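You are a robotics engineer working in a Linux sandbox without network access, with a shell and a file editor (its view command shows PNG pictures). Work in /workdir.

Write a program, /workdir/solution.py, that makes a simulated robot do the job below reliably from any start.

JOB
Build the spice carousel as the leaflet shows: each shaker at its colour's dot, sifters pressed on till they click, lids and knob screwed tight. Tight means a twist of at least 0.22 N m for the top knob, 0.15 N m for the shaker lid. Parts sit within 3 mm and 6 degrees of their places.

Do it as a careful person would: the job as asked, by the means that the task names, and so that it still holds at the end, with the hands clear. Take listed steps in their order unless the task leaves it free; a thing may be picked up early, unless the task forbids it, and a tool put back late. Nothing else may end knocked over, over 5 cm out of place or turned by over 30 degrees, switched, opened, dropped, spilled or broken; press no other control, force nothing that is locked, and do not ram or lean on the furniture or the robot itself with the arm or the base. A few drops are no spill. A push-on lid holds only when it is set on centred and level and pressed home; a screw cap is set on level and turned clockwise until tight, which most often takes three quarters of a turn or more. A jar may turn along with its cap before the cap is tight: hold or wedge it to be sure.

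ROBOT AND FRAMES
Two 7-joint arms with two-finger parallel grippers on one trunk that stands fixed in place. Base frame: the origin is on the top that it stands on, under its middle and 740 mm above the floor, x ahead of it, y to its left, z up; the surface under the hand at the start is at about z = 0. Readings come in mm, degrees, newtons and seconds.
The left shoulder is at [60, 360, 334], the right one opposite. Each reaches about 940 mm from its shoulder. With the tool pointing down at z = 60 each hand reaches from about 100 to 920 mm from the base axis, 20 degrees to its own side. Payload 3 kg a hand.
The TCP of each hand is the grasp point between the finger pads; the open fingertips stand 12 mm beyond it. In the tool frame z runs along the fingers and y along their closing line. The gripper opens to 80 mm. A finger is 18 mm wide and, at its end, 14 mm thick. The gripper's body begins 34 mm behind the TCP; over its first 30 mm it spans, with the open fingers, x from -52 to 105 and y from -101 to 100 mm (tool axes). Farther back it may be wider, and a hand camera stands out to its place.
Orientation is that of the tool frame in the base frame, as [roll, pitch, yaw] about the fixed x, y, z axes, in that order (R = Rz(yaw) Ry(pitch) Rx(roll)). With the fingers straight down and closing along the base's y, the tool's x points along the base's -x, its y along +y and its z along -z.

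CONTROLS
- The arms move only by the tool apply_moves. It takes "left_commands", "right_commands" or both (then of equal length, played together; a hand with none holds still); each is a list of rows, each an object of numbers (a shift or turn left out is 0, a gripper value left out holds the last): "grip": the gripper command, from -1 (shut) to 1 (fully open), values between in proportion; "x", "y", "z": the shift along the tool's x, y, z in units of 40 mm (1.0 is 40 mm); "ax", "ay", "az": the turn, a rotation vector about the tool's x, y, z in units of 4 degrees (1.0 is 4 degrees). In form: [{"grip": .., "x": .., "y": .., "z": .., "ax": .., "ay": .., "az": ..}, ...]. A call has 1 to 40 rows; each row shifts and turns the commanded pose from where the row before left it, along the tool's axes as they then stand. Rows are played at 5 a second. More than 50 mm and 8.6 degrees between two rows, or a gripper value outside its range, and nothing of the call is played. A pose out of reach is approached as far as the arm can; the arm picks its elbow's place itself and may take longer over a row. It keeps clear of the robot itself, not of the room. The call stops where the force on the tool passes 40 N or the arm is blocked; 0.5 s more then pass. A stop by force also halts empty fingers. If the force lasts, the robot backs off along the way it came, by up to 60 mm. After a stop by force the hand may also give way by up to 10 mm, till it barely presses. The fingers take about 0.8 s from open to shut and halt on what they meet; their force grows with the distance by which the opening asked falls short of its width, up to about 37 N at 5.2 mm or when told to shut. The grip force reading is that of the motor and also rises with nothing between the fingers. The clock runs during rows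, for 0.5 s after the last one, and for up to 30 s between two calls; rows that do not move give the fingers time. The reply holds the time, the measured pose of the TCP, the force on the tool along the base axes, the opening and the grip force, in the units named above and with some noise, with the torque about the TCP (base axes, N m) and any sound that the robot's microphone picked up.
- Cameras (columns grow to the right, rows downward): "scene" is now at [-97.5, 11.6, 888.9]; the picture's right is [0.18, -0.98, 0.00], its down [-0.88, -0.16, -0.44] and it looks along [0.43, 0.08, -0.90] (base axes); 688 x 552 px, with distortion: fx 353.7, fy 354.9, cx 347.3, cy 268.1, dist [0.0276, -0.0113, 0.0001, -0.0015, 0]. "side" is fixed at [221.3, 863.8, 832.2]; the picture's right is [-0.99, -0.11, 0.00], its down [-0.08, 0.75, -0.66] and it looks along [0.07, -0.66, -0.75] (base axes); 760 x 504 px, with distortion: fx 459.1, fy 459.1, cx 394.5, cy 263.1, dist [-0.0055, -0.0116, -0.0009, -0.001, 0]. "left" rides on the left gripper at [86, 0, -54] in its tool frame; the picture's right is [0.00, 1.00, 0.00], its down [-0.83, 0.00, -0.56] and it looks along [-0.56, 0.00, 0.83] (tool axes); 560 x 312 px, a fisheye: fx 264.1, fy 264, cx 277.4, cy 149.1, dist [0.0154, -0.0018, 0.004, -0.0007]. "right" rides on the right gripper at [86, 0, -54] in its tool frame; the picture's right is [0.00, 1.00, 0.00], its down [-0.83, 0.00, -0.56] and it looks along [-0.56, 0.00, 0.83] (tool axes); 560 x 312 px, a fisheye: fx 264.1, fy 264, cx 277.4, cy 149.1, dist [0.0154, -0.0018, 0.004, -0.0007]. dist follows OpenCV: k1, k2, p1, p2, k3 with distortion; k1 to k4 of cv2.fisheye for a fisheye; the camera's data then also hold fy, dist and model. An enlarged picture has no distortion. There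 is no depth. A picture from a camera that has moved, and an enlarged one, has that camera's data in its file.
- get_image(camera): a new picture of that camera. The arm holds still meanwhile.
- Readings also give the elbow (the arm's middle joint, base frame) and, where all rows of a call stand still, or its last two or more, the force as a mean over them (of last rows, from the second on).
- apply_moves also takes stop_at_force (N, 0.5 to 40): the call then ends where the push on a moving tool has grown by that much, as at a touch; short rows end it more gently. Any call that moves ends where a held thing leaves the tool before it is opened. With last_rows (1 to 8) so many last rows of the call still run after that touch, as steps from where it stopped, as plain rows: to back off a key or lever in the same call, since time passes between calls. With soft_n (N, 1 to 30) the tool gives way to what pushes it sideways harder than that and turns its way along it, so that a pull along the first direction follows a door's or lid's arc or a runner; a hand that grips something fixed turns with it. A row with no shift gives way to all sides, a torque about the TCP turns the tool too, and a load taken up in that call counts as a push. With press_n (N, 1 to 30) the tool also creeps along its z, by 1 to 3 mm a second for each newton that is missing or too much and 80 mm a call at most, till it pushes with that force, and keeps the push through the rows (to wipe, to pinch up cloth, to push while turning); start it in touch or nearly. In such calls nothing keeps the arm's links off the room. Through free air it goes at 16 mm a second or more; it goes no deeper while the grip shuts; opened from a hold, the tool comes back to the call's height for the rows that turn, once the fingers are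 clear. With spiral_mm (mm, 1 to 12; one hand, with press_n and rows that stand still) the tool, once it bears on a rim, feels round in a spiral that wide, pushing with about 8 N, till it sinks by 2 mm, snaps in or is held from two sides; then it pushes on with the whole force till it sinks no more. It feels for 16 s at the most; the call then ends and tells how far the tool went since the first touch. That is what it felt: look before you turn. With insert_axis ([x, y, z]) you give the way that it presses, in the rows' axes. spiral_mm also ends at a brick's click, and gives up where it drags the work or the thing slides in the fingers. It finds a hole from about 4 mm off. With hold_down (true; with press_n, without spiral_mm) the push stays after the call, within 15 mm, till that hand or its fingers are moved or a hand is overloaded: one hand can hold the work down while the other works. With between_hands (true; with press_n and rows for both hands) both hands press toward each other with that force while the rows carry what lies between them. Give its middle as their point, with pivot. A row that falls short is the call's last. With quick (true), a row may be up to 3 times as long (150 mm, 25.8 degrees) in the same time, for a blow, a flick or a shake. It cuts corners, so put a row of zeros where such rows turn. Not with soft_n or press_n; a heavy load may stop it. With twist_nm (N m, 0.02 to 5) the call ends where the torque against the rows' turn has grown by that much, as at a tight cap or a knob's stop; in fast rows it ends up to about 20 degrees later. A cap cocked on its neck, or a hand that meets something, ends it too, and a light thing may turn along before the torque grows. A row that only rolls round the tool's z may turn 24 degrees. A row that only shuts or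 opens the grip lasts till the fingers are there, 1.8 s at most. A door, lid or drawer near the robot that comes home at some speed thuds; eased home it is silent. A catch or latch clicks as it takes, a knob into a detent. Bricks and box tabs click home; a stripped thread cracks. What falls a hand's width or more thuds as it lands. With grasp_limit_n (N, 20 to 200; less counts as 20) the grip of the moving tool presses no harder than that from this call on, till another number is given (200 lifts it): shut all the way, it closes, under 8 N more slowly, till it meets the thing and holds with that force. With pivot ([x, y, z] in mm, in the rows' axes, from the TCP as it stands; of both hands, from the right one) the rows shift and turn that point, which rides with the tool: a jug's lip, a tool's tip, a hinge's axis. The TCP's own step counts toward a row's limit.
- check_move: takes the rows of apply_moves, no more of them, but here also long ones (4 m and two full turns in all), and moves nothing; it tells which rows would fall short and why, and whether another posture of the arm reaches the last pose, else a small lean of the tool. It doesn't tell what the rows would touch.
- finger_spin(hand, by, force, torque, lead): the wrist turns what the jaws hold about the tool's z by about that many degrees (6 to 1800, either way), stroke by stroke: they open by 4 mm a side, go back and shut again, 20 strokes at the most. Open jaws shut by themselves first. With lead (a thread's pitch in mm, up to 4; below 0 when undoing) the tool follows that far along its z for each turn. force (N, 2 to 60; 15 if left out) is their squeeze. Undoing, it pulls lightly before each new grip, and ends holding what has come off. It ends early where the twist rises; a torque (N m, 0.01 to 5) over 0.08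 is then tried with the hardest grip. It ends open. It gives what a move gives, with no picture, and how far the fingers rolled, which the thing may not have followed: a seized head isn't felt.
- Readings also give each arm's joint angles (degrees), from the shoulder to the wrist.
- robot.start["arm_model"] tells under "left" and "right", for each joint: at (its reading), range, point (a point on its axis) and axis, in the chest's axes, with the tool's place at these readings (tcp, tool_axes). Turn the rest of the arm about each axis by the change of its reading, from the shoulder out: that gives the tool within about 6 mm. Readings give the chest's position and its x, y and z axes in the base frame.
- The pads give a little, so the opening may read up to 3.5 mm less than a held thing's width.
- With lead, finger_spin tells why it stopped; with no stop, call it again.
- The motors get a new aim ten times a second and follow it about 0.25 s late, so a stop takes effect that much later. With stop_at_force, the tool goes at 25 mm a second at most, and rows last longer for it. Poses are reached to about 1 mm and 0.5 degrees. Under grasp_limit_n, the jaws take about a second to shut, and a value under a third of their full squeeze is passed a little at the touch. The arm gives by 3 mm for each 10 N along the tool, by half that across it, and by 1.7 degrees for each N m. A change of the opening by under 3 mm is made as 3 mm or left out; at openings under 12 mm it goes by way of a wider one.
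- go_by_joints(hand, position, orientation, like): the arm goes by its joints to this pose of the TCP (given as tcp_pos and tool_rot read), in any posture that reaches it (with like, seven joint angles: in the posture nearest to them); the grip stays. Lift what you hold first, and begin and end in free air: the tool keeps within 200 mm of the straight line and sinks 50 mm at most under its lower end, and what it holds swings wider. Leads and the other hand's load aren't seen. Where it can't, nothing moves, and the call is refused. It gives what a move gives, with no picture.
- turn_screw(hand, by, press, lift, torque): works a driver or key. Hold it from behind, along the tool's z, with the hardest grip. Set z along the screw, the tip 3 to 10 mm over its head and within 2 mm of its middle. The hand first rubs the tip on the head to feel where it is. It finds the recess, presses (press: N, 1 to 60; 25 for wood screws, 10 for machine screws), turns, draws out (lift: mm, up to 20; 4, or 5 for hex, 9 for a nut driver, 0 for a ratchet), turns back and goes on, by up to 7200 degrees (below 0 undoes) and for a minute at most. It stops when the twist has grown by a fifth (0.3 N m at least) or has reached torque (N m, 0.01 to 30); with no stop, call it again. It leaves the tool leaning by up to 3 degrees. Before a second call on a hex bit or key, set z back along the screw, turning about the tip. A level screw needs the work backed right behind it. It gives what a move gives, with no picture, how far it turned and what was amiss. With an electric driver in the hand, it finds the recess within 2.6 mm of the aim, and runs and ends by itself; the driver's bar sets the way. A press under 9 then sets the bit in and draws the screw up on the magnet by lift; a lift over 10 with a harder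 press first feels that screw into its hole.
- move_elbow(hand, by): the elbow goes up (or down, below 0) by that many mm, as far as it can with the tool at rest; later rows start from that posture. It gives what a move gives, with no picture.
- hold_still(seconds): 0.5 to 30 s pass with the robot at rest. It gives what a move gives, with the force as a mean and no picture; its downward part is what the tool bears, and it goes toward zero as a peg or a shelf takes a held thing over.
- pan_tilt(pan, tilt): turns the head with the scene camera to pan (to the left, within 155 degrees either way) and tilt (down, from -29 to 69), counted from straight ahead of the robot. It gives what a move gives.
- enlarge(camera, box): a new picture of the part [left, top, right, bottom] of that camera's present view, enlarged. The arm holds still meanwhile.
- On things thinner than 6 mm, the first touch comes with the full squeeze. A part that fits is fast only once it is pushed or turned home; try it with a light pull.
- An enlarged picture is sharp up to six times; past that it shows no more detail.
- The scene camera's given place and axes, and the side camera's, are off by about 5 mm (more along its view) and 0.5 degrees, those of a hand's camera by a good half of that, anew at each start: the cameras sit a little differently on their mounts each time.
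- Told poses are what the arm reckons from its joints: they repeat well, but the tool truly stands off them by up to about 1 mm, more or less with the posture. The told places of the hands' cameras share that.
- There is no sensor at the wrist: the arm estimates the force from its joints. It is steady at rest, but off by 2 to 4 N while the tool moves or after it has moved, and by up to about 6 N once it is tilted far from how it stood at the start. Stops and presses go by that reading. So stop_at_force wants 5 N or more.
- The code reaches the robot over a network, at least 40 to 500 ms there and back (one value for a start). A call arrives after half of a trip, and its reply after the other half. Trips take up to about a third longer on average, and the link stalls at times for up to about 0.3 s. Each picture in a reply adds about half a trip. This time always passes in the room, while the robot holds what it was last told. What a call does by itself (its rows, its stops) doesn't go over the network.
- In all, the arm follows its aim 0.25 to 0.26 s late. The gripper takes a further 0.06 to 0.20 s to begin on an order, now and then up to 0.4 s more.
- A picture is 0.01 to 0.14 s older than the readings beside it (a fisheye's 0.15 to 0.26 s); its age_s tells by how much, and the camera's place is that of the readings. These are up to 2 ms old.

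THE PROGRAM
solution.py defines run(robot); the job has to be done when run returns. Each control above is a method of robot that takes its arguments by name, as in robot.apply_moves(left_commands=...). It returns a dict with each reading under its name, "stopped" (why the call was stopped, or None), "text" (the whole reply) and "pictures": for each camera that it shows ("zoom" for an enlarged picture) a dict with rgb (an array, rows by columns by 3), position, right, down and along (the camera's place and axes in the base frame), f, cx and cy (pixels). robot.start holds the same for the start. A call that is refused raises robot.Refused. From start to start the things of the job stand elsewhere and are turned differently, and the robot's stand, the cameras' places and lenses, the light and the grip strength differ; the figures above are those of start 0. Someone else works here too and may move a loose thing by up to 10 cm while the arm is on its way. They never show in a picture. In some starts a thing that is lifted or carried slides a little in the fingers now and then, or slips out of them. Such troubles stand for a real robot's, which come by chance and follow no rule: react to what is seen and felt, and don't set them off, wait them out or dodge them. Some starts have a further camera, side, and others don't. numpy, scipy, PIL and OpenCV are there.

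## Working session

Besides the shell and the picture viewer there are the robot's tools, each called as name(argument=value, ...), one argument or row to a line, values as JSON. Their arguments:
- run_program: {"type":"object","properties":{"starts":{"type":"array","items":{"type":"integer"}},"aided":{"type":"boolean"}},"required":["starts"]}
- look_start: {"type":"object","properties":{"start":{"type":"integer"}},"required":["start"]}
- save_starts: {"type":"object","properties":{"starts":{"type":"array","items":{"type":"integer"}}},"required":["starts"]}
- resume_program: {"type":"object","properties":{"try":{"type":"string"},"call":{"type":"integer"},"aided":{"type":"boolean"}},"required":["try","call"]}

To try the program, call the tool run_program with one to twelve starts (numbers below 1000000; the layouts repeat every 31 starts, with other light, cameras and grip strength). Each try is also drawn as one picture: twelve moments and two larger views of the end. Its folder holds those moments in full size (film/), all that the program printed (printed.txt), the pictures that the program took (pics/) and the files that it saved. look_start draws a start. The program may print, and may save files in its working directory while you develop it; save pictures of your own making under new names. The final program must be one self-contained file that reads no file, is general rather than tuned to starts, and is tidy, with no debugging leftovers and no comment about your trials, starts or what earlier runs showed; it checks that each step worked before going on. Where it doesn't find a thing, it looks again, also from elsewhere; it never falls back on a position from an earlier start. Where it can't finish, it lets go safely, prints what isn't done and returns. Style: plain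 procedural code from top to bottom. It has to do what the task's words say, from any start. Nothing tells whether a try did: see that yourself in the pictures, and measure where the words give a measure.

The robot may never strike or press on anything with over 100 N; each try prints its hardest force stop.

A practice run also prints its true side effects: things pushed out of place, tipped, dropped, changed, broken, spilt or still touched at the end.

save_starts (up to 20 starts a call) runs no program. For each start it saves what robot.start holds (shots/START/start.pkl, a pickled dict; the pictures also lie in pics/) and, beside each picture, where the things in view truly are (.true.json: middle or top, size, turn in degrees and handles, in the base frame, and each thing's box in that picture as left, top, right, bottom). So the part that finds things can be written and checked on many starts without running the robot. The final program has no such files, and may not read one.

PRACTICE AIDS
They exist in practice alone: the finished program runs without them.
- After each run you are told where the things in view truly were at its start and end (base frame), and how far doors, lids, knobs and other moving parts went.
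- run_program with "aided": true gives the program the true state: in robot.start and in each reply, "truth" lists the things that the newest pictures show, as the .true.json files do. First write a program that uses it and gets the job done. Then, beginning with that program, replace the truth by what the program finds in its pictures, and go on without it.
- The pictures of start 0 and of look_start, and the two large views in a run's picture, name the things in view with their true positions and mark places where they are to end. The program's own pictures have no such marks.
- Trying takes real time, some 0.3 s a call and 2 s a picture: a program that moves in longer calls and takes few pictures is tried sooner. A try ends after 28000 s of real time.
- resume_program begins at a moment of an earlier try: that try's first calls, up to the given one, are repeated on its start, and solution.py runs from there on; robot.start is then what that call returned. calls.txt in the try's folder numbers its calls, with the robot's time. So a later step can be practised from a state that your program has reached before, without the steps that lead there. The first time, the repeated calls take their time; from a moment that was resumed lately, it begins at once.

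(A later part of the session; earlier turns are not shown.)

```bash
cd /workdir && sed -n 1400,1780p solution.py
```

```text
def look_round(point, aside=0, only=None):
    """Looks at the table round a point with a hand's camera."""
    hand, pose = view_pose(point, aside, only)
    if hand:
        travel(hand, pose, 80)
        take_in(snap(hand, [*point[:2], 25], 175))


def park_both():
    for hand in HANDS:
        park(hand)


def look_from_head():
    park_both()
    for x, y in itertools.product((190, 520), (-380, -50, 280, 610)):
        take_in(scene_snap((x, y, 0), 230))


def search(found, hints):
    """Looks at the hinted places and then all over the table, from two sides, till found() holds."""
    table = bot['table']
    grid = [np.array([x, y, 0]) for x in np.linspace(130, table['back'] - 140, 3)
            for y in np.linspace(table['right'] + 110, table['left'] - 130, 6)]
    grid.sort(key=lambda place: apart(hints, place).min())
    for aside in (0, 100):
        for index, place in enumerate(list(hints) + grid):
            if found():
                return
            if index == len(hints) + 2:
                look_from_head()
            if not found():
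                look_round(place, aside)
    if not found():
        raise Setback('a part is nowhere to be seen')


def confirm(thing, only=None):
    """Looks at a loose thing from near by. Gives it as it now stands, or None if it is not there."""
    for aside in (0, 100):
        began = bot['time_s']
        look_round(place_of(thing), aside, only)
        same = [other for other in loose(thing['kind'])
                if other['seen'] > began and apart(place_of(other), place_of(thing)) < 30]
        if same:
            return min(same, key=lambda other: apart(place_of(other), place_of(thing)))
        if not any(other is thing for other in things):
            return None
    lose_sight_of(thing)
    return None


def screens_round(hand, thing, some):
    """What may hide a thing from a hand's camera: the room, the hand's load and these things."""
    load = hands[hand]['load']
    screens = solids_of(other for other in some if other is not thing and other is not (load and load['thing'])
                        and apart(place_of(other), place_of(thing)) < 200)
    if load:
        screens += part_solids(load['thing']['kind'], tool(hand) @ load['grip'])
    return screens + room[2:] + trunk


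def locate(hand, thing, reach, swing=0):
    """A close look at an upright thing near its known pose: its pose and how well that agrees."""
    kind = thing['kind']
    bot['picture'] = snap(hand, carry(thing['pose'], [0, 0, 0.7 * RIMS[kind][0][1]]),
                          1.15 * max(RADIUS[kind], 0.55 * RIMS[kind][0][1]) + reach)
    if thing['fitted']:
        screens = screens_round(hand, thing, loose()), solids_of(part for part in fitted() if part is not thing)
    else:
        screens = screens_round(hand, thing, things), ()
    return match_part(bot['picture'], kind, thing['pose'], reach, swing, *screens)


def viewpoints(point, **options):
    """Takes a hand to one side of a point after the other, and yields the hand each time."""
    for aside in np.roll((0, 70, -70, 140), -(bot['attempt'] // 2)):
        hand, pose = view_pose(point, aside, **options)
        if hand:
            travel(hand, pose, 80)
            yield hand


def name_spice(shaker):
    """Reads a shaker's label from the side; None if that cannot be done where it stands."""
    for hand in viewpoints(place_of(shaker), leans=(10, 0, -8)):
        pose, worth = locate(hand, shaker, 10, 6)
        spice = worth > 0.5 and read_label(bot['picture'], pose, screens_round(hand, shaker, things))
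        if spice:
            return spice
    return None


def views_round(hand, mark):
    """Poses from which a hand's camera sees a part from several sides and distances."""
    arm, top = hands[hand], top_of(mark['kind'], mark['pose'])
    middle = bearing(top - arm['shoulder']) + 180 + np.sign(arm['axes'][6, 2]) * arm['limits'][6].mean() / 2
    solids, views = obstacles(None), []
    for roll, lean, height, aside in ((60, 0, 150, 20), (60, -15, 70, -20), (10, -15, 150, 0), (0, 0, 70, 20),
                                      (-50, -15, 100, -20), (-100, 0, 70, 0), (-100, -15, 150, -30)):
        poses = [hand_pose(top + [0, 0, height + extra] + aside * towards(middle + roll + 90), middle + roll, lean)
                 for extra in (0, 40, 80)]
        views += [pose for pose in poses if ease(hand, [pose], hand_points(80), solids, 15) > 15][:1]
    return views


def calibrate(hand):
    """Finds how the hand's camera sits on its mount, from several views of one part."""
    marks = sorted((thing for thing in loose() if thing['kind'] in ('ring', 'sifter', 'lid', 'knob')),
                   key=lambda thing: abs(apart(place_of(thing), hands[hand]['shoulder']) - 500)
                   + 60 * (thing['kind'] in ('lid', 'knob')) + 90 * (7 - len(views_round(hand, thing))))
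    mark = marks and confirm(marks[bot['attempt'] % len(marks)], [hand])
    if not mark:
        raise Setback('no part to check the camera on')
    top, views = top_of(mark['kind'], mark['pose']) * [0, 0, 1], []
    for pose in views_round(hand, mark):
        travel(hand, pose)
        seen, worth = locate(hand, mark, 8)
        if worth > 0.55:
            views.append((bot['picture'], carry(inverse(bot['picture']['camera']), seen[:3, 3] + top)))
            mark['pose'] = shift(*place_of(mark)[:2], seen[2, 3])

    def misfit(values):
        errors = [values[:3] / 3, values[3:6] / 0.5, values[8:] / 0.3]
        for picture, seen in views:
            error = carry(inverse(mounted_camera(picture['tool'], picture['told'], values[:6])), values[6:] + top) - seen
            depth = error @ unit(seen)
            errors += [(error - depth * unit(seen)) / 0.25, [depth]]
        return np.concatenate(errors)

    fit = least_squares(misfit, np.r_[np.zeros(6), place_of(mark)])
    if len(views) < 5 or np.abs(fit.fun).max() > 4:
        raise Setback('the views of the %s do not agree' % mark['kind'])
    hands[hand]['mount'] = fit.x[:6]
    look_round(place_of(mark), 0, [hand])


def correct_head(overview, from_head):
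    """Finds the head camera's error from parts that the hands have seen too, and takes it out."""
    eye = overview['camera'][:3, 3]
    pairs = [(top_of(old['kind'], old['pose']), top_of(new['kind'], new['pose']))
             for old in from_head for new in loose(old['kind'])
             if new['seen'] > old['seen'] and apart(place_of(old), place_of(new)) < 28]

    def error_of(values):
        return shift(*(eye + values[:3])) @ turn(*values[3:]) @ shift(*-eye)

    def corrected(point, error):
        origin, end = carry(error, eye), carry(error, point)
        return origin + (end - origin) * (point[2] - origin[2]) / (end[2] - origin[2])

    def misfit(values):
        errors = [(corrected(old, error_of(values)) - new)[:2] / 1.5 for old, new in pairs]
        return np.concatenate([values[:3] / 6, values[3:] / 0.5] + errors)

    bot['head_error'] = error_of(least_squares(misfit, np.zeros(6), loss='soft_l1').x)
    for old in from_head:
        top = top_of(old['kind'], old['pose'])
        old['pose'] = shift(*(corrected(top, bot['head_error']) - top)) @ old['pose']
    overview['camera'] = bot['head_error'] @ overview['camera']
    map_room(overview)


def find_all():
    """Looks for the parts that the robot itself hides from its head."""
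    eye = np.array(bot['robot'].start['pictures']['scene']['position'])
    hints = [np.array([110.0, 0, 0])]
    for hand in HANDS:
        shoulder = hands[hand]['shoulder']
        hints.append(shoulder * [1, 1, 0] + 230 * towards(bearing(shoulder - eye) / 2))
    search(lambda: not missing(things), hints)


def survey():
    """Maps the room and the parts, and finds the cameras' errors. Tells whether that worked."""
    if not persist(park_both):
        return False
    overview = scene_snap((450, 130, 0), 640)
    map_room(overview)
    look_from_head()
    from_head = list(things)
    if not all(persist(calibrate, hand) for hand in HANDS):
        return False
    correct_head(overview, from_head)
    if not persist(find_all):
        return False
    map_clutter(overview, from_head + things)
    return True


# ---------------------------------------------------------------- handling parts

def fit_in_hand(picture, kind, pose, reach):
    """A held part's pose in a picture, free to have slid, swung and spun between the fingers."""
    axes, middle = picture['tool'][:3, :3].T, picture['tool'][:3, 3]
    wide = [(np.arange(-28, 29, 4), [0]), ([0], np.arange(SYMMETRY[kind] + 1) - SYMMETRY[kind] / 2)]
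    for swings, spins in wide * (reach > 5) + [(np.arange(-3, 4, 1.5), [0])]:
        edges = edges_in_view(picture, kind, pose)
        if len(edges[0]) < 12:
            return pose, 0.0
        poses = [nudged(pose, middle, np.r_[0, 0, 0, swing * axes[1]]) @ turn(z=spin)
                 for swing in sorted(swings, key=abs) for spin in spins]
        pose, step = coarse_match(picture, edges, poses, axes[[0, 2]], reach)
        reach = 2 * step
    freedom = [np.r_[3 * axes[0], 0, 0, 0], np.r_[0.3 * axes[1], 0, 0, 0], np.r_[2 * axes[2], 0, 0, 0],
               np.r_[0, 0, 0, 3 * axes[1]]]
    if SYMMETRY[kind]:
        freedom += [np.r_[0, 0, 0, 3 * pose[:3, 2]], np.r_[0, 0, 0, 0.5 * axes[0]]]
    pose = refine([(picture, edges)], pose, freedom, 0.5)
    return pose, agreement(picture, pose, edges)


def snap_load(hand, kind, pose):
    height = RIMS[kind][0][1]
    return snap(hand, carry(pose, [0, 0, height / 2]), 1.15 * max(RADIUS[kind], height / 2) + 8)


def look_in_hand(hand):
    """Measures anew how the part sits in the fingers, against the look that it had when taken.

    Tells whether it could be made out.
    """
    load = hands[hand]['load']
    kind, pose = load['thing']['kind'], tool(hand) @ load['grip'] @ inverse(load['bias'])
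    picture = snap_load(hand, kind, pose)
    seen, worth = fit_in_hand(picture, kind, pose, 2)
    for spin in sorted({SYMMETRY[kind] * sixths / 6 for sixths in range(-2, 3)}, key=abs):
        if worth < 0.88 * load['worth']:
            seen, worth = max((seen, worth), fit_in_hand(picture, kind, pose @ turn(z=spin), 12), key=lambda fit: fit[1])
    if worth > 0.6 * load['worth']:
        load['grip'] = inverse(tool(hand)) @ seen @ load['bias']
    return worth > 0.6 * load['worth']


def take(hand, thing, grasp):
    """Grips a loose thing and notes how it sits in the fingers. One that is not plainly upright may be askew."""
    kind, pose, level = thing['kind'], thing['pose'], level_of(thing['pose'])
    grip, askew = inverse(grasp) @ pose, level or has_fallen(pose)
    travel(hand, grasp @ shift(z=-70), opening(kind, grip))
    if not level:
        pose, worth = locate(hand, thing, 8, SYMMETRY[kind] / 8)
        if worth < (0.4 if askew else 0.5) or apart(pose[:3, 3], thing['pose'][:3, 3]) > 7:
            lose_sight_of(thing)
            raise Setback('the %s is no longer where it was' % kind)
        pose[2, 3] *= askew
        way = top_of(kind, pose) - top_of(kind, thing['pose'])
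        grasp, thing['pose'] = shift(*way[:2]) @ grasp, pose
    go(hand, [grasp], rest=1)
    go(hand, [], 0)
    if abs(gap_of(hand) - width_in(kind, grip)) > 3.5:
        raise Setback('the fingers have missed the %s' % kind)
    across = unit(tool(hand)[:3, 1] * [1, 1, 0])
    pose = shift(*across * (across @ (tool(hand) - pose @ inverse(grip))[:3, 3])) @ pose
    seen, worth = fit_in_hand(snap_load(hand, kind, pose), kind, pose, 8 if level else 3)
    if SYMMETRY[kind]:
        pose = pose @ turn(z=bearing((inverse(pose) @ seen)[:3, 0]))
    if askew:
        pose = seen
    elif apart(top_of(kind, seen), top_of(kind, pose)) > 1:
        pose = shift(*(top_of(kind, seen) - top_of(kind, pose))[:2]) @ pose
    hands[hand]['load'] = dict(thing=thing, grip=inverse(tool(hand)) @ pose, bias=inverse(seen) @ pose, worth=worth)


def lift(hand):
    """Raises the gripped part straight off the table or out of a seat, then backs away along the fingers."""
    rise = 26 if level_of(hands[hand]['load']['thing']['pose']) else 6
    go(hand, [shift(z=rise) @ tool(hand), shift(z=rise) @ tool(hand) @ shift(z=rise - 70)], stride=20)


def let_go(hand, rise=65):
    """Opens the fingers where they stand and draws the hand up."""
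    thing, grip = hands[hand]['load']['thing'], hands[hand]['load']['grip']
    thing['pose'], hands[hand]['load'] = upright(tool(hand) @ grip), None
    move(hand, [], opening(thing['kind'], grip))
    go(hand, [shift(z=rise) @ tool(hand)], stride=24, rest=2)


def put_down(hand, spot):
    """Sets the held part down on a spot of the table."""
    load = hands[hand]['load']
    worth, angle, _ = best_placing(hand, load['thing'], load['grip'], spot)
    if worth <= 0:
        raise Setback('no room to set the %s down' % load['thing']['kind'])
    travel(hand, over_seat(load['grip'], spot, angle, hover_height(spot)))
    sure = look_in_hand(hand)
    go(hand, [over_seat(load['grip'], spot, angle, 8 if sure else 25)], stride=24, rest=2)
    move(hand, [over_seat(load['grip'], spot, angle, -2 if sure else -20)], stride=1, stop_at_force=7)
    check_load(hand)
    let_go(hand)
    load['thing']['pose'] = seat_pose(spot) @ turn(z=angle) @ spot['attitude']


def follow_carousel(hand, reach=8):
    """Looks where the carousel stands now and moves what is known of its parts along.

    Tells whether it was there.
    """
    base = base_part()
    pose, worth = locate(hand, base, reach, min(reach, SYMMETRY[base['kind']] / 2))
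    if worth > 0.42:
        pose[2, 3] = base['pose'][2, 3]
        change = upright(pose @ inverse(base['pose']))
        for part in fitted():
            part['pose'] = change @ part['pose']
    return worth > 0.42


def height_over(hand, seat):
    """How far the held part is above its seat."""
    return (tool(hand) @ hands[hand]['load']['grip'])[2, 3] - seat_pose(seat)[2, 3]


def tilt_in(hand):
    """How far the held part is off level."""
    return tilt_of(tool(hand) @ hands[hand]['load']['grip'])


def downwards(hand):
    return -tool(hand)[2, :3]


def sight_seat(hand, kind, mate):
    """Looks, from over the seat, where the part that bears it stands now."""
    if kind != 'rack' and not follow_carousel(hand):
        raise Setback('the carousel is not where it was')
    if mate['kind'] not in ('foot', 'rack'):
        pose, worth = locate(hand, mate, 4, SYMMETRY[mate['kind']] / 15)
        if worth < 0.42:
            raise Setback('the %s is not where it was' % mate['kind'])
        mate['pose'] = pose


def close_in(hand, seat, angle, height):
    """Measures the grip anew and, if the hand then has room, brings the part to this height over its seat."""
    load = hands[hand]['load']
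    if not look_in_hand(hand):
        raise Setback('the %s does not sit in the fingers as it should' % load['thing']['kind'])
    roomy = placing_ease(hand, load['thing'], load['grip'], seat, angle) > 0
    if roomy:
        go(hand, [over_seat(load['grip'], seat, angle, height)], stride=24, rest=2)
    return roomy


def bring(hand, seat):
    """Lifts the gripped part and sets it on its seat, or over the rod. Tells how far the hand can turn it there."""
    load = hands[hand]['load']
    kind = load['thing']['kind']
    lift(hand)
    for attempt in range(4):
        worth, angle, stroke = best_placing(hand, load['thing'], load['grip'], seat)
        if worth <= 0:
            raise Setback('no room to set the %s on its place' % kind)
        travel(hand, over_seat(load['grip'], seat, angle, hover_height(seat)))
        sight_seat(hand, kind, seat['mate'])
        if (close_in(hand, seat, angle, seat['meets'] + 12) and close_in(hand, seat, angle, seat['meets'] + 4)
                and lower_onto(hand, seat, angle, attempt or kind != 'shaker')):
            return stroke
        go(hand, [shift(z=hover_height(seat) - height_over(hand, seat)) @ tool(hand)], stride=15)
    raise Setback('the %s will not go onto its place' % kind)


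def lower_onto(hand, seat, angle, feel):
    """Lowers the held part till it sinks no more and, with feel, finds the way in. Tells whether it is down."""
    load = hands[hand]['load']
    kind = load['thing']['kind']
    if kind == 'sifter':
        return hook_on(hand, seat, angle)
    goal = lowest_pose(kind, load['grip'], seat, angle)
    if kind not in ('ring', 'rack'):
        goal = shift(z=seat['rests'] - 2) @ goal
    for _ in range(4):
        before = height_over(hand, seat)
        move(hand, [goal], stride=3, stop_at_force=7)
        check_load(hand)
        if not seat['rests'] + 2 < height_over(hand, seat) < before - 0.5:
            break
    if feel and height_over(hand, seat) > seat['rests'] + 2:
        move(hand, [], rest=5, press_n=8, spiral_mm=3, insert_axis=downwards(hand).tolist())
        check_load(hand)
        if height_over(hand, seat) < seat['meets'] - 2:
```

```bash
cd /workdir && sed -n 1780,2125p solution.py
```

```text
        if height_over(hand, seat) < seat['meets'] - 2:
            move(hand, [shift(z=goal[2, 3] - tool(hand)[2, 3]) @ tool(hand)], stop_at_force=8)
    return height_over(hand, seat) < seat['rests'] + 2


def clicked():
    return 'snap' in bot['heard'] or 'click' in bot['heard']


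def hook_on(hand, seat, angle):
    """Slips the held sifter over its shaker's mouth. Tells whether it is down and level."""
    load, bot['heard'] = hands[hand]['load'], ''
    move(hand, hooking(load['grip'], seat, angle), stride=3, rest=1)
    check_load(hand)
    return clicked() or look_in_hand(hand) and height_over(hand, seat) < seat['rests'] + 2 and tilt_in(hand) < 4


def press_sifter(hand, seat):
    """Lets the sifter go and presses it with the shut fingertips till it clicks."""
    let_go(hand, 28)
    slant = lean_of(tool(hand))
    touch = hand_pose(carry(seat_pose(seat), [0, 0, HEIGHT['sifter'] + 5]), heading_of(tool(hand)), slant)
    touch = touch @ shift(-9 * np.sign(slant), 0, -12)
    go(hand, [shift(z=6) @ touch], 0, rest=4)
    idle, step = push_of(hand), rows_through(np.eye(4), [shift(*1.4 * downwards(hand))], 40)
    move(hand, [touch], rest=1, stride=4)
    for _ in range(14):
        if clicked() or bot['stopped'] or push_of(hand) - idle > 30:
            break
        call('apply_moves', **{hand + '_commands': step})
    hands[hand]['aim'] = tool(hand)
    move(hand, [shift(z=20) @ tool(hand)], stride=10)
    go(hand, [shift(z=40) @ tool(hand)], opening('sifter'), rest=2)


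def swing_round(hand, centre, angle, sink=0.0, **options):
    """Turns the tool about the vertical through a point, anticlockwise, sinking as it goes."""
    start, count = hands[hand]['aim'], int(abs(angle) / 8.2) + 1
    return move(hand, [shift(z=-sink * share) @ spun(start, centre, angle * share)
                       for share in np.linspace(0, 1, count + 1)[1:]], **options)


def twist(hand, asked):
    """The torque against a clockwise turn, by the reading and by the wrist's lag behind the asked heading."""
    reading = -np.array(bot[hand + '_moment']) @ tool(hand)[:3, 2]
    return (reading + wrap(heading_of(tool(hand)) - asked) / WRIST_GIVE) / 2


def tighten(hand, centre, asked, angle, torque):
    """Turns clockwise in small steps, pushing so that the carousel stays. Tells whether the twist was reached."""
    idle, twists = push_of(hand), []
    for turned in range(3, int(angle) + 1, 3):
        if swing_round(hand, centre, -3, np.clip((idle + 8 - push_of(hand)) * ARM_GIVE, 0, 1)):
            break
        twists.append(twist(hand, asked - turned))
        if len(twists) > 2 and np.mean(twists[-3:]) > torque:
            move(hand, [shift(z=max(push_of(hand) - idle, 0) * ARM_GIVE) @ hands[hand]['aim']])
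            return True
    return False


def grip_anew(hand, kind, centre, pose):
    """Opens the fingers, turns the hand back to the pose and shuts them again."""
    load, hands[hand]['load'] = hands[hand]['load'], None
    move(hand, [], opening(kind))
    swing_round(hand, centre, (heading_of(pose) - heading_of(tool(hand)) + 20) % 360 - 20, rest=2)
    settle_at(hand, pose)
    go(hand, [], 0)
    if abs(gap_of(hand) - GRIP[kind][1]) > 3.5:
        raise Setback('the fingers have missed the %s' % kind)
    hands[hand]['load'] = load


def screw_down(hand, seat, stroke, free):
    """Turns the held knob or lid clockwise, stroke by stroke. Tells after how many degrees it was tight, or None.

    For the first degrees the thread runs free; the twist felt there is the measure for the rest.
    It gives up where the part sinks too far or pulls the hand off the axis.
    """
    load, start, idle = hands[hand]['load'], tool(hand), [0.1]
    kind, centre = load['thing']['kind'], (start @ load['grip'])[:3, 3]
    for turned in range(0, int(free) + 720, stroke):
        if turned:
            grip_anew(hand, kind, centre, shift(z=tool(hand)[2, 3] - start[2, 3]) @ start)
            centre = (tool(hand) @ load['grip'])[:3, 3]
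        quick, asked = np.clip(free - turned, 0, stroke), heading_of(tool(hand))
        move(hand, [shift(z=-1.5) @ hands[hand]['aim']])
        if quick and swing_round(hand, centre, -quick, seat['pitch'] * quick / 360, rest=1, twist_nm=0.7):
            free = 0
            continue
        if quick:
            idle.append(twist(hand, asked - quick))
        if tighten(hand, centre, asked - quick, stroke - quick, seat['torque'] + np.median(idle)):
            return turned + stroke
        if height_over(hand, seat) < -4 or apart((tool(hand) @ load['grip'])[:3, 3], centre) > 3.2:
            break
    return None


# ---------------------------------------------------------------- the job

def recover():
    """Frees the hands after a setback: what is still held is put down, and they rise."""
    for hand in HANDS:
        load = hands[hand]['load']
        hands[hand]['aim'] = tool(hand)
        if has_lost(hand):
            load['thing']['pose'] = upright(tool(hand) @ load['grip'])
            lose_sight_of(load['thing'])
            hands[hand]['load'] = load = None
        if load:
            thing = load['thing']
            spots = itertools.chain(*free_spots(thing, hand), [spot_at(place_of(thing))] * (not level_of(thing['pose'])))
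            spot = next((spot for spot in spots if best_placing(hand, thing, load['grip'], spot)[0] > 3), None)
            if not spot:
                raise Setback('no free spot for the %s' % thing['kind'])
            put_down(hand, spot)
        elif tool(hand)[2, 3] < 200:
            move(hand, [], min(max(gap_of(hand) + 13, 40), 80))
            move(hand, [tool(hand) @ shift(z=-50)], stride=20)


def persist(step, *arguments):
    """Carries out a step, and after a setback frees the hands and tries again. Tells whether it worked."""
    bot['barred'], deadline = [], bot['time_s'] + PATIENCE
    for attempt in itertools.takewhile(lambda _: bot['time_s'] < deadline, range(12)):
        try:
            if attempt:
                recover()
            if attempt == 7:
                bot['barred'] = []
            bot['attempt'] = attempt
            step(*arguments)
            return True
        except (Setback, bot['robot'].Refused) as setback:
            print('%.0f s: %s' % (bot['time_s'], setback))
    return False


def fresh(kind, key):
    """The loose part of this kind that the key ranks first, upright and just seen from near by."""
    for _ in range(4):
        gather()
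        thing = min(loose(kind), key=key)
        if level_of(thing['pose']) or (thing := confirm(thing)) and not has_fallen(thing['pose']):
            return thing
    raise Setback('the %s cannot be made out' % kind)


def carry_to(thing, spots):
    """Takes a thing to one of the spots. Tells whether there was a way."""
    plan = plan_carry(thing, spots)
    if plan:
        hand, grasp, spot = plan
        take(hand, thing, grasp)
        lift(hand)
        put_down(hand, spot)
    return bool(plan)


def set_aside(thing, seats=()):
    """Moves a thing to where it is out of the way and easier to take or, if it is hemmed in, a neighbour."""
    for other in sorted(loose(), key=lambda other: apart(place_of(other), place_of(thing))):
        if apart(place_of(other), place_of(thing)) < ELBOW_ROOM + RADIUS[other['kind']]:
            hand = next_hand(other, seats if other is thing else ())
            if any(carry_to(other, spots) for spots in free_spots(other, hand, thing)):
                return
    raise Setback('no way to take the %s' % thing['kind'])


def gather():
    """Finds the parts that have gone astray, and stands up those that have fallen over."""
    for _ in range(8):
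        search(lambda: not missing(things), [bot['last_seen']])
        if not fallen():
            return
        thing = confirm(fallen()[0])
        if thing and has_fallen(thing['pose']):
            set_aside(thing)
            confirm(thing)
    raise Setback('a part that has fallen over cannot be stood up')


def stand_foot():
    """The foot is stood where both hands can work on it, with nothing in the way."""
    if bot['site'] is None:
        bot['site'] = choose_site(fresh('foot', lambda thing: thing['blur']))
    for _ in range(14):
        gather()
        look_round(bot['site'])
        crowd = [thing for thing in loose() if thing['kind'] != 'foot' and is_in_the_way(thing)]
        if crowd:
            thing = confirm(max(crowd, key=lambda thing: HEIGHT[thing['kind']]))
            if thing:
                set_aside(thing)
        else:
            foot = fresh('foot', lambda thing: thing['blur'])
            if apart(place_of(foot), bot['site']) < 8:
                foot.update(fitted=True, pose=shift(*place_of(foot)[:2]))
                return
            if not carry_to(foot, [spot_at(bot['site'])]):
                set_aside(foot)
    raise Setback('the place for the carousel is not clear yet')


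def look_at_seats(picture, kind):
    """Notes a missing part that has come to lie on a seat: as fitted if sliding down the rod is all it needs."""
    things[:] = [thing for thing in things if thing['fitted'] or not level_of(thing['pose'])]
    stacked = kind in ('ring', 'rack', 'sleeve')
    for seat in open_seats(kind) if kind in missing(things) else ():
        best = (0.55, None)
        for height in (0,) if stacked else (seat['rests'], seat['meets']):
            guess = shift(z=height) @ seat_pose(seat)
            pose, worth = match_part(picture, kind, guess, 4, SYMMETRY[kind] / 2, solids_of(fitted()))
            if worth > best[0] and looks_like(picture, LOOKS[kind][:1], guess, table_colour(picture)):
                best = (worth + 0.1, shift(*guess[:3, 3] - pose[:3, 3]) @ pose)
        if best[1] is not None:
            things.append(dict(kind=kind, pose=best[1], fitted=stacked, mate=seat['mate'], blur=0, seen=bot['time_s']))


def find_carousel():
    """Looks where the carousel stands, what lies on its seats and which pocket has which dot."""
    for hand in viewpoints(place_of(base_part())):
        base = base_part()
        found = follow_carousel(hand, 25) or follow_carousel(hand, 110)
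        if found and base['kind'] == 'rack' and not fitted('shaker'):
            found = base['pockets'] = read_dots(bot['picture'], base['pose'], screens_round(hand, base, things))
        if found or due()[0] == 'rack':
            look_at_seats(bot['picture'], due()[0])
        if found:
            base['fitted'] = len(fitted()) > 1 or apart(place_of(base), bot['site']) < 15
            return
    raise Setback('the carousel cannot be made out')


def open_seats(kind):
    """The seats that wait for a part of this kind."""
    if kind == 'shaker':
        rack, taken = base_part(), [shaker['spice'] for shaker in fitted('shaker')]
        return [dict(seat_on(rack, kind, pocket), spice=name) for name, pocket in rack['pockets'].items()
                if name not in taken]
    return [seat_on(mate, kind) for mate in fitted(FIT[kind]['on'])
            if not any(part['mate'] is mate for part in fitted(kind))]


def check_seated(hand, thing, seat, sure=False):
    """Looks whether a part sits on its seat, as a click or a twist may have made sure, and notes it as fitted."""
    kind, goal = thing['kind'], seat_pose(seat)
    thing['pose'] = goal
    pose, worth = locate(hand, thing, 4, {'rack': 36, 'shaker': 6}.get(kind, 0))
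    seated = worth > 0.42 and apart(pose[:3, 3], goal[:3, 3]) < 3.5 and abs(pose[2, 3] - goal[2, 3]) < 2.3
    if not (seated or sure):
        lose_sight_of(thing)
        raise Setback('the %s does not sit on its place' % kind)
    if seated:
        thing['pose'] = shift(z=goal[2, 3] - pose[2, 3]) @ pose
    thing.update(fitted=True, mate=seat['mate'], spice=seat.get('spice'))


def next_part(kind):
    """A loose part of this kind and the plan to take it to its seat; one that is badly placed is first moved."""
    for _ in range(3):
        thing = fresh(kind, lambda thing: apart(place_of(thing), bot['site']))
        spice = name_spice(thing) if kind == 'shaker' else None
        seats = [seat for seat in open_seats(kind) if seat.get('spice') == spice]
        beneath = [seat for seat in seats if apart(seat_pose(seat)[:3, 3], place_of(thing)) < 10]
        plan = plan_carry(thing, beneath or seats)
        if plan:
            return thing, *plan
        set_aside(thing, seats)
    raise Setback('no way to bring the %s to its place' % kind)


def fit_stacked(thing, hand, grasp, seat):
    """Puts the ring, rack or sleeve over the rod, or a shaker into its pocket."""
    if thing['kind'] == 'rack':
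        grip = inverse(grasp) @ thing['pose']
        travel(hand, shift(z=100) @ lowest_pose('rack', grip, seat, best_placing(hand, thing, grip, seat)[1]))
        if not follow_carousel(hand):
            raise Setback('the foot is not where it was')
    take(hand, thing, grasp)
    bring(hand, seat)
    let_go(hand)
    check_seated(hand, thing, seat)


def fit_sifter(thing, hand, grasp, seat):
    take(hand, thing, grasp)
    bring(hand, seat)
    press_sifter(hand, seat)
    check_seated(hand, thing, seat, clicked())


def fit_screwed(thing, hand, grasp, seat):
    """Screws the knob or a lid tight. One that sits on its thread already is not lifted off."""
    grip, on_seat = inverse(grasp) @ thing['pose'], level_of(thing['pose'])
    if on_seat:
        _, angle, stroke = best_placing(hand, thing, grip, seat)
        grasp = over_seat(grip, seat, angle, on_seat - seat_pose(seat)[2, 3])
    take(hand, thing, grasp)
    if on_seat and height_over(hand, seat) < seat['rests'] + 2.5 and tilt_in(hand) < 6:
        free = max(height_over(hand, seat) - 1.5, 0) * 360 / seat['pitch']
    else:
        stroke, free = bring(hand, seat), seat['thread'] - 15
    turned = screw_down(hand, seat, stroke, free)
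    if turned and thing['kind'] == 'lid':
        swing_round(hand, seat_pose(seat)[:3, 3], 5.5)
    let_go(hand)
    if not turned:
        raise Setback('the %s has not become tight' % thing['kind'])
    check_seated(hand, thing, seat, turned > seat['thread'] - 60)


def advance():
    """Does the leaflet's next step."""
    things[:] = [thing for thing in things if thing['fitted'] or thing['kind'] in due()]
    if fitted() and (bot['attempt'] or due()[0] == 'shaker' and not fitted('shaker')):
        find_carousel()
    if fitted():
        kind = due()[0]
        fit = fit_screwed if 'pitch' in FIT[kind] else fit_sifter if kind == 'sifter' else fit_stacked
        fit(*next_part(kind))
    else:
        stand_foot()


def withdraw():
    recover()
    park_both()


def run(robot):
    set_up(robot)
    if survey():
        while due() and persist(advance):
            pass
    if not persist(withdraw):
        for hand in HANDS:
            if hands[hand]['load']:
                move(hand, [shift(z=-tool(hand)[2, 3]) @ tool(hand)], stride=5, stop_at_force=6)
                move(hand, [], 80)
                move(hand, [shift(z=100) @ tool(hand)], stride=20)
    for kind in due():
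        print('not done: %d x %s' % (COUNT[kind] - len(fitted(kind)), kind))
```

```bash
cd /workdir && python3 - <<'E'
import ast,re,collections
src=open('solution.py').read(); t=ast.parse(src)
names=collections.Counter(n.id for n in ast.walk(t) if isinstance(n,ast.Name) and isinstance(n.ctx,ast.Load))
for n in t.body:
    if isinstance(n,(ast.FunctionDef,ast.ClassDef)) and not names[n.name]: print('unused def',n.name)
    if isinstance(n,ast.Assign):
        for x in ast.walk(n):
            if isinstance(x,ast.Name) and isinstance(x.ctx,ast.Store) and not names[x.id]: print('unused const',x.id)
for f in ast.walk(t):
    if isinstance(f,ast.FunctionDef):
        loads={n.id for n in ast.walk(f) if isinstance(n,ast.Name) and isinstance(n.ctx,ast.Load)}
        st={n.id for n in ast.walk(f) if isinstance(n,ast.Name) and isinstance(n.ctx,ast.Store)}|{a.arg for a in f.args.args}
        u=st-loads-{'_'}
        if u: print(f.name,u)
print('open(' in src, 'truth' in src, 'pickle' in src)
E
cp solution.py /tmp/final_a.py; cp -r src /tmp/src_c13; df -h /workdir | tail -1
```

```text
unused def run
False False False
/dev/vda        252G   12G   70G  15% /
```

run_program(
  starts=[18,19,20,21],
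)

```text
start 18: the program ran to its end; ended at 1645 s after 770 calls; force stops 0; side effects: none; picture: runs/043_start18/film.png
truly, at the start (base frame, mm): carousel foot middle [260.0, 113.0, 79.0], turned -124.0 degrees; glide ring middle [12.0, 98.0, 5.0], turned 101.0 degrees; jar rack middle [320.0, 469.0, 31.0], turned 163.0 degrees; handle sleeve middle [448.0, 218.0, 30.0], turned 15.0 degrees; cumin shaker middle [474.0, -318.0, 42.0], turned -86.0 degrees; chilli shaker middle [374.0, -36.0, 42.0], turned -116.0 degrees; garlic shaker middle [341.0, -388.0, 42.0], turned -2.0 degrees; oregano shaker middle [408.0, -109.0, 42.0], turned 161.0 degrees; paprika shaker middle [394.0, -214.0, 42.0], turned -14.0 degrees; top knob middle [333.0, 261.0, 12.0], turned -99.0 degrees; sifter middle [143.0, -80.0, 5.0], turned 91.0 degrees; shaker lid middle [282.0, -15.0, 12.0], turned -88.0 degrees; sifter middle [26.0, -112.0, 5.0], turned 22.0 degrees; shaker lid middle [267.0, -110.0, 12.0], turned -133.0 degrees; sifter middle [156.0, -154.0, 5.0], turned 86.0 degrees; shaker lid middle [322.0, -206.0, 12.0], turned -90.0 degrees
truly, at the end (base frame, mm): carousel foot middle [340.0, 99.0, 79.0], turned -125.0 degrees; glide ring middle [340.0, 99.0, 18.0], turned 129.0 degrees; jar rack middle [340.0, 98.0, 54.0], turned 41.0 degrees; handle sleeve middle [340.0, 99.0, 115.0], turned 38.0 degrees; cumin shaker middle [384.0, 48.0, 70.0], turned 41.0 degrees; chilli shaker middle [401.0, 124.0, 70.0], turned 113.0 degrees; garlic shaker middle [334.0, 165.0, 70.0], turned 96.0 degrees; oregano shaker middle [275.0, 113.0, 70.0], turned 168.0 degrees; paprika shaker middle [305.0, 41.0, 70.0], turned -31.0 degrees; top knob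 middle [340.0, 99.0, 157.0], turned 44.0 degrees; sifter middle [305.0, 41.0, 110.0], turned 1.0 degrees; shaker lid middle [201.0, -20.0, 12.0], turned 52.0 degrees; sifter middle [384.0, 48.0, 110.0], turned -67.0 degrees; shaker lid middle [267.0, -110.0, 12.0], turned -133.0 degrees; sifter middle [401.0, 124.0, 110.0], turned 28.0 degrees; shaker lid middle [322.0, -206.0, 12.0], turned -90.0 degrees
1415 s: no way to take the sifter
1435 s: no way to take the sifter
1454 s: no way to take the sifter
1472 s: no way to take the sifter
1491 s: no way to take the sifter
1509 s: no way to take the sifter
1531 s: no way to take the sifter
1552 s: no way to take the sifter
1571 s: no way to take the sifter
1592 s: no way to take the sifter
1612 s: no way to take the sifter
1630 s: no way to take the sifter
not done: 2 x sifter
not done: 5 x lid

start 19: the program ran to its end; ended at 1358 s after 697 calls; force stops 0; side effects: none; picture: runs/043_start19/film.png
truly, at the start (base frame, mm): carousel foot middle [320.0, 90.0, 79.0], turned -90.0 degrees; glide ring middle [198.0, 116.0, 5.0], turned 28.0 degrees; jar rack middle [353.0, 441.0, 31.0], turned -132.0 degrees; handle sleeve middle [496.0, 60.0, 30.0], turned 16.0 degrees; cumin shaker middle [541.0, -212.0, 42.0], turned -59.0 degrees; chilli shaker middle [414.0, -50.0, 42.0], turned -113.0 degrees; garlic shaker middle [473.0, -320.0, 42.0], turned -72.0 degrees; oregano shaker middle [459.0, -122.0, 42.0], turned -101.0 degrees; paprika shaker middle [452.0, -217.0, 42.0], turned -93.0 degrees; top knob middle [480.0, 153.0, 12.0], turned -55.0 degrees; sifter middle [214.0, -36.0, 5.0], turned -35.0 degrees; shaker lid middle [314.0, -49.0, 12.0], turned -149.0 degrees; sifter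 middle [95.0, -11.0, 5.0], turned 121.0 degrees; shaker lid middle [331.0, -123.0, 12.0], turned -118.0 degrees; sifter middle [61.0, -135.0, 5.0], turned -129.0 degrees; shaker lid middle [258.0, -208.0, 12.0], turned -99.0 degrees
truly, at the end (base frame, mm): carousel foot middle [320.0, 90.0, 79.0], turned -90.0 degrees; glide ring middle [320.0, 90.0, 18.0], turned 25.0 degrees; jar rack middle [320.0, 90.0, 54.0], turned 114.0 degrees; handle sleeve middle [320.0, 89.0, 115.0], turned 39.0 degrees; cumin shaker middle [380.0, 118.0, 70.0], turned 114.0 degrees; chilli shaker middle [313.0, 156.0, 70.0], turned 96.0 degrees; garlic shaker middle [255.0, 104.0, 70.0], turned -102.0 degrees; oregano shaker middle [287.0, 32.0, 70.0], turned -31.0 degrees; paprika shaker middle [365.0, 41.0, 70.0], turned 43.0 degrees; top knob middle [320.0, 90.0, 157.0], turned 124.0 degrees; sifter middle [313.0, 156.0, 110.0], turned 128.0 degrees; shaker lid middle [261.0, -105.0, 12.0], turned -150.0 degrees; sifter middle [460.0, -440.0, 5.0], turned 91.0 degrees; shaker lid middle [331.0, -123.0, 12.0], turned -118.0 degrees; sifter middle [287.0, 32.0, 110.0], turned 157.0 degrees; shaker lid middle [258.0, -208.0, 12.0], turned -99.0 degrees
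206 s: the fingers have missed the lid
1096 s: no way to take the sifter
1120 s: no way to take the sifter
1143 s: no way to take the sifter
1165 s: no way to take the sifter
1184 s: no way to take the sifter
1204 s: no way to take the sifter
1227 s: no way to take the sifter
1250 s: no way to take the sifter
1274 s: no way to take the sifter
1297 s: no way to take the sifter
1321 s: no way to take the sifter
1344 s: no way to take the sifter
not done: 2 x sifter
not done: 5 x lid

start 20: the program ran to its end; ended at 1875 s after 798 calls; force stops 0; side effects: none; picture: runs/043_start20/film.png
truly, at the start (base frame, mm): carousel foot middle [298.0, 278.0, 79.0], turned -97.0 degrees; glide ring middle [203.0, 422.0, 5.0], turned -98.0 degrees; jar rack middle [452.0, 616.0, 31.0], turned 82.0 degrees; handle sleeve middle [400.0, 339.0, 30.0], turned 97.0 degrees; cumin shaker middle [480.0, -138.0, 42.0], turned 9.0 degrees; chilli shaker middle [448.0, 233.0, 42.0], turned 82.0 degrees; garlic shaker middle [451.0, -218.0, 42.0], turned -77.0 degrees; oregano shaker middle [380.0, 110.0, 42.0], turned -117.0 degrees; paprika shaker middle [468.0, 36.0, 42.0], turned -122.0 degrees; top knob middle [469.0, 407.0, 12.0], turned -173.0 degrees; sifter middle [159.0, 286.0, 5.0], turned -15.0 degrees; shaker lid middle [280.0, 160.0, 12.0], turned -55.0 degrees; sifter middle [72.0, 129.0, 5.0], turned -132.0 degrees; shaker lid middle [475.0, 112.0, 12.0], turned 143.0 degrees; sifter middle [254.0, -130.0, 5.0], turned -27.0 degrees; shaker lid middle [297.0, 35.0, 12.0], turned 159.0 degrees
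truly, at the end (base frame, mm): carousel foot middle [421.0, -79.0, 79.0], turned -96.0 degrees; glide ring middle [421.0, -80.0, 18.0], turned -107.0 degrees; jar rack middle [421.0, -79.0, 54.0], turned -40.0 degrees; handle sleeve middle [420.0, -79.0, 115.0], turned 110.0 degrees; cumin shaker middle [378.0, -131.0, 70.0], turned 50.0 degrees; chilli shaker middle [456.0, -136.0, 70.0], turned 122.0 degrees; garlic shaker middle [486.0, -65.0, 70.0], turned 104.0 degrees; oregano shaker middle [426.0, -14.0, 70.0], turned 86.0 degrees; paprika shaker middle [359.0, -54.0, 70.0], turned -112.0 degrees; top knob middle [421.0, -79.0, 157.0], turned -168.0 degrees; sifter middle [159.0, 286.0, 5.0], turned -15.0 degrees; shaker lid middle [280.0, 160.0, 12.0], turned -55.0 degrees; sifter middle [378.0, -131.0, 110.0], turned 98.0 degrees; shaker lid middle [475.0, 112.0, 12.0], turned 143.0 degrees; sifter middle [359.0, -54.0, 110.0], turned -50.0 degrees; shaker lid middle [297.0, 35.0, 12.0], turned 159.0 degrees
1503 s: the right arm finds no way
1697 s: no way to take the sifter
1712 s: no way to take the sifter
1726 s: no way to take the sifter
1740 s: no way to take the sifter
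1758 s: no way to take the sifter
1776 s: no way to take the sifter
1791 s: no way to take the sifter
1806 s: no way to take the sifter
1821 s: no way to take the sifter
1835 s: no way to take the sifter
1849 s: no way to take the sifter
1864 s: no way to take the sifter
not done: 1 x sifter
not done: 5 x lid

start 21: the program ran to its end; ended at 2615 s after 1208 calls; force stops 0; side effects: none; picture: runs/043_start21/film.png
truly, at the start (base frame, mm): carousel foot middle [285.0, 190.0, 79.0], turned 179.0 degrees; glide ring middle [269.0, -10.0, 5.0], turned -116.0 degrees; jar rack middle [347.0, 581.0, 31.0], turned -51.0 degrees; handle sleeve middle [159.0, 135.0, 30.0], turned -106.0 degrees; cumin shaker middle [551.0, -155.0, 42.0], turned -97.0 degrees; chilli shaker middle [449.0, 109.0, 42.0], turned -23.0 degrees; garlic shaker middle [538.0, -329.0, 42.0], turned 179.0 degrees; oregano shaker middle [496.0, -42.0, 42.0], turned -94.0 degrees; paprika shaker middle [425.0, -133.0, 42.0], turned 37.0 degrees; top knob middle [484.0, 269.0, 12.0], turned 104.0 degrees; sifter middle [223.0, 79.0, 5.0], turned 121.0 degrees; shaker lid middle [379.0, 69.0, 12.0], turned 102.0 degrees; sifter middle [159.0, -144.0, 5.0], turned -170.0 degrees; shaker lid middle [393.0, -2.0, 12.0], turned -89.0 degrees; sifter middle [238.0, -130.0, 5.0], turned -108.0 degrees; shaker lid middle [331.0, -98.0, 12.0], turned -140.0 degrees
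truly, at the end (base frame, mm): carousel foot middle [382.0, 102.0, 79.0], turned 178.0 degrees; glide ring middle [383.0, 101.0, 18.0], turned -121.0 degrees; jar rack middle [383.0, 102.0, 54.0], turned 35.0 degrees; handle sleeve middle [382.0, 102.0, 115.0], turned -89.0 degrees; cumin shaker middle [420.0, 48.0, 70.0], turned 34.0 degrees; chilli shaker middle [446.0, 121.0, 70.0], turned 106.0 degrees; garlic shaker middle [384.0, 167.0, 70.0], turned 89.0 degrees; oregano shaker middle [320.0, 123.0, 70.0], turned -110.0 degrees; paprika shaker middle [343.0, 49.0, 70.0], turned 53.0 degrees; top knob middle [382.0, 102.0, 157.0], turned 115.0 degrees; sifter middle [446.0, 121.0, 110.0], turned -76.0 degrees; shaker lid middle [320.0, 123.0, 106.0], turned -77.0 degrees; sifter middle [384.0, 167.0, 110.0], turned -142.0 degrees; shaker lid middle [420.0, 48.0, 106.0], turned -54.0 degrees; sifter middle [420.0, 48.0, 110.0], turned 125.0 degrees; shaker lid middle [446.0, 121.0, 106.0], turned -93.0 degrees
```

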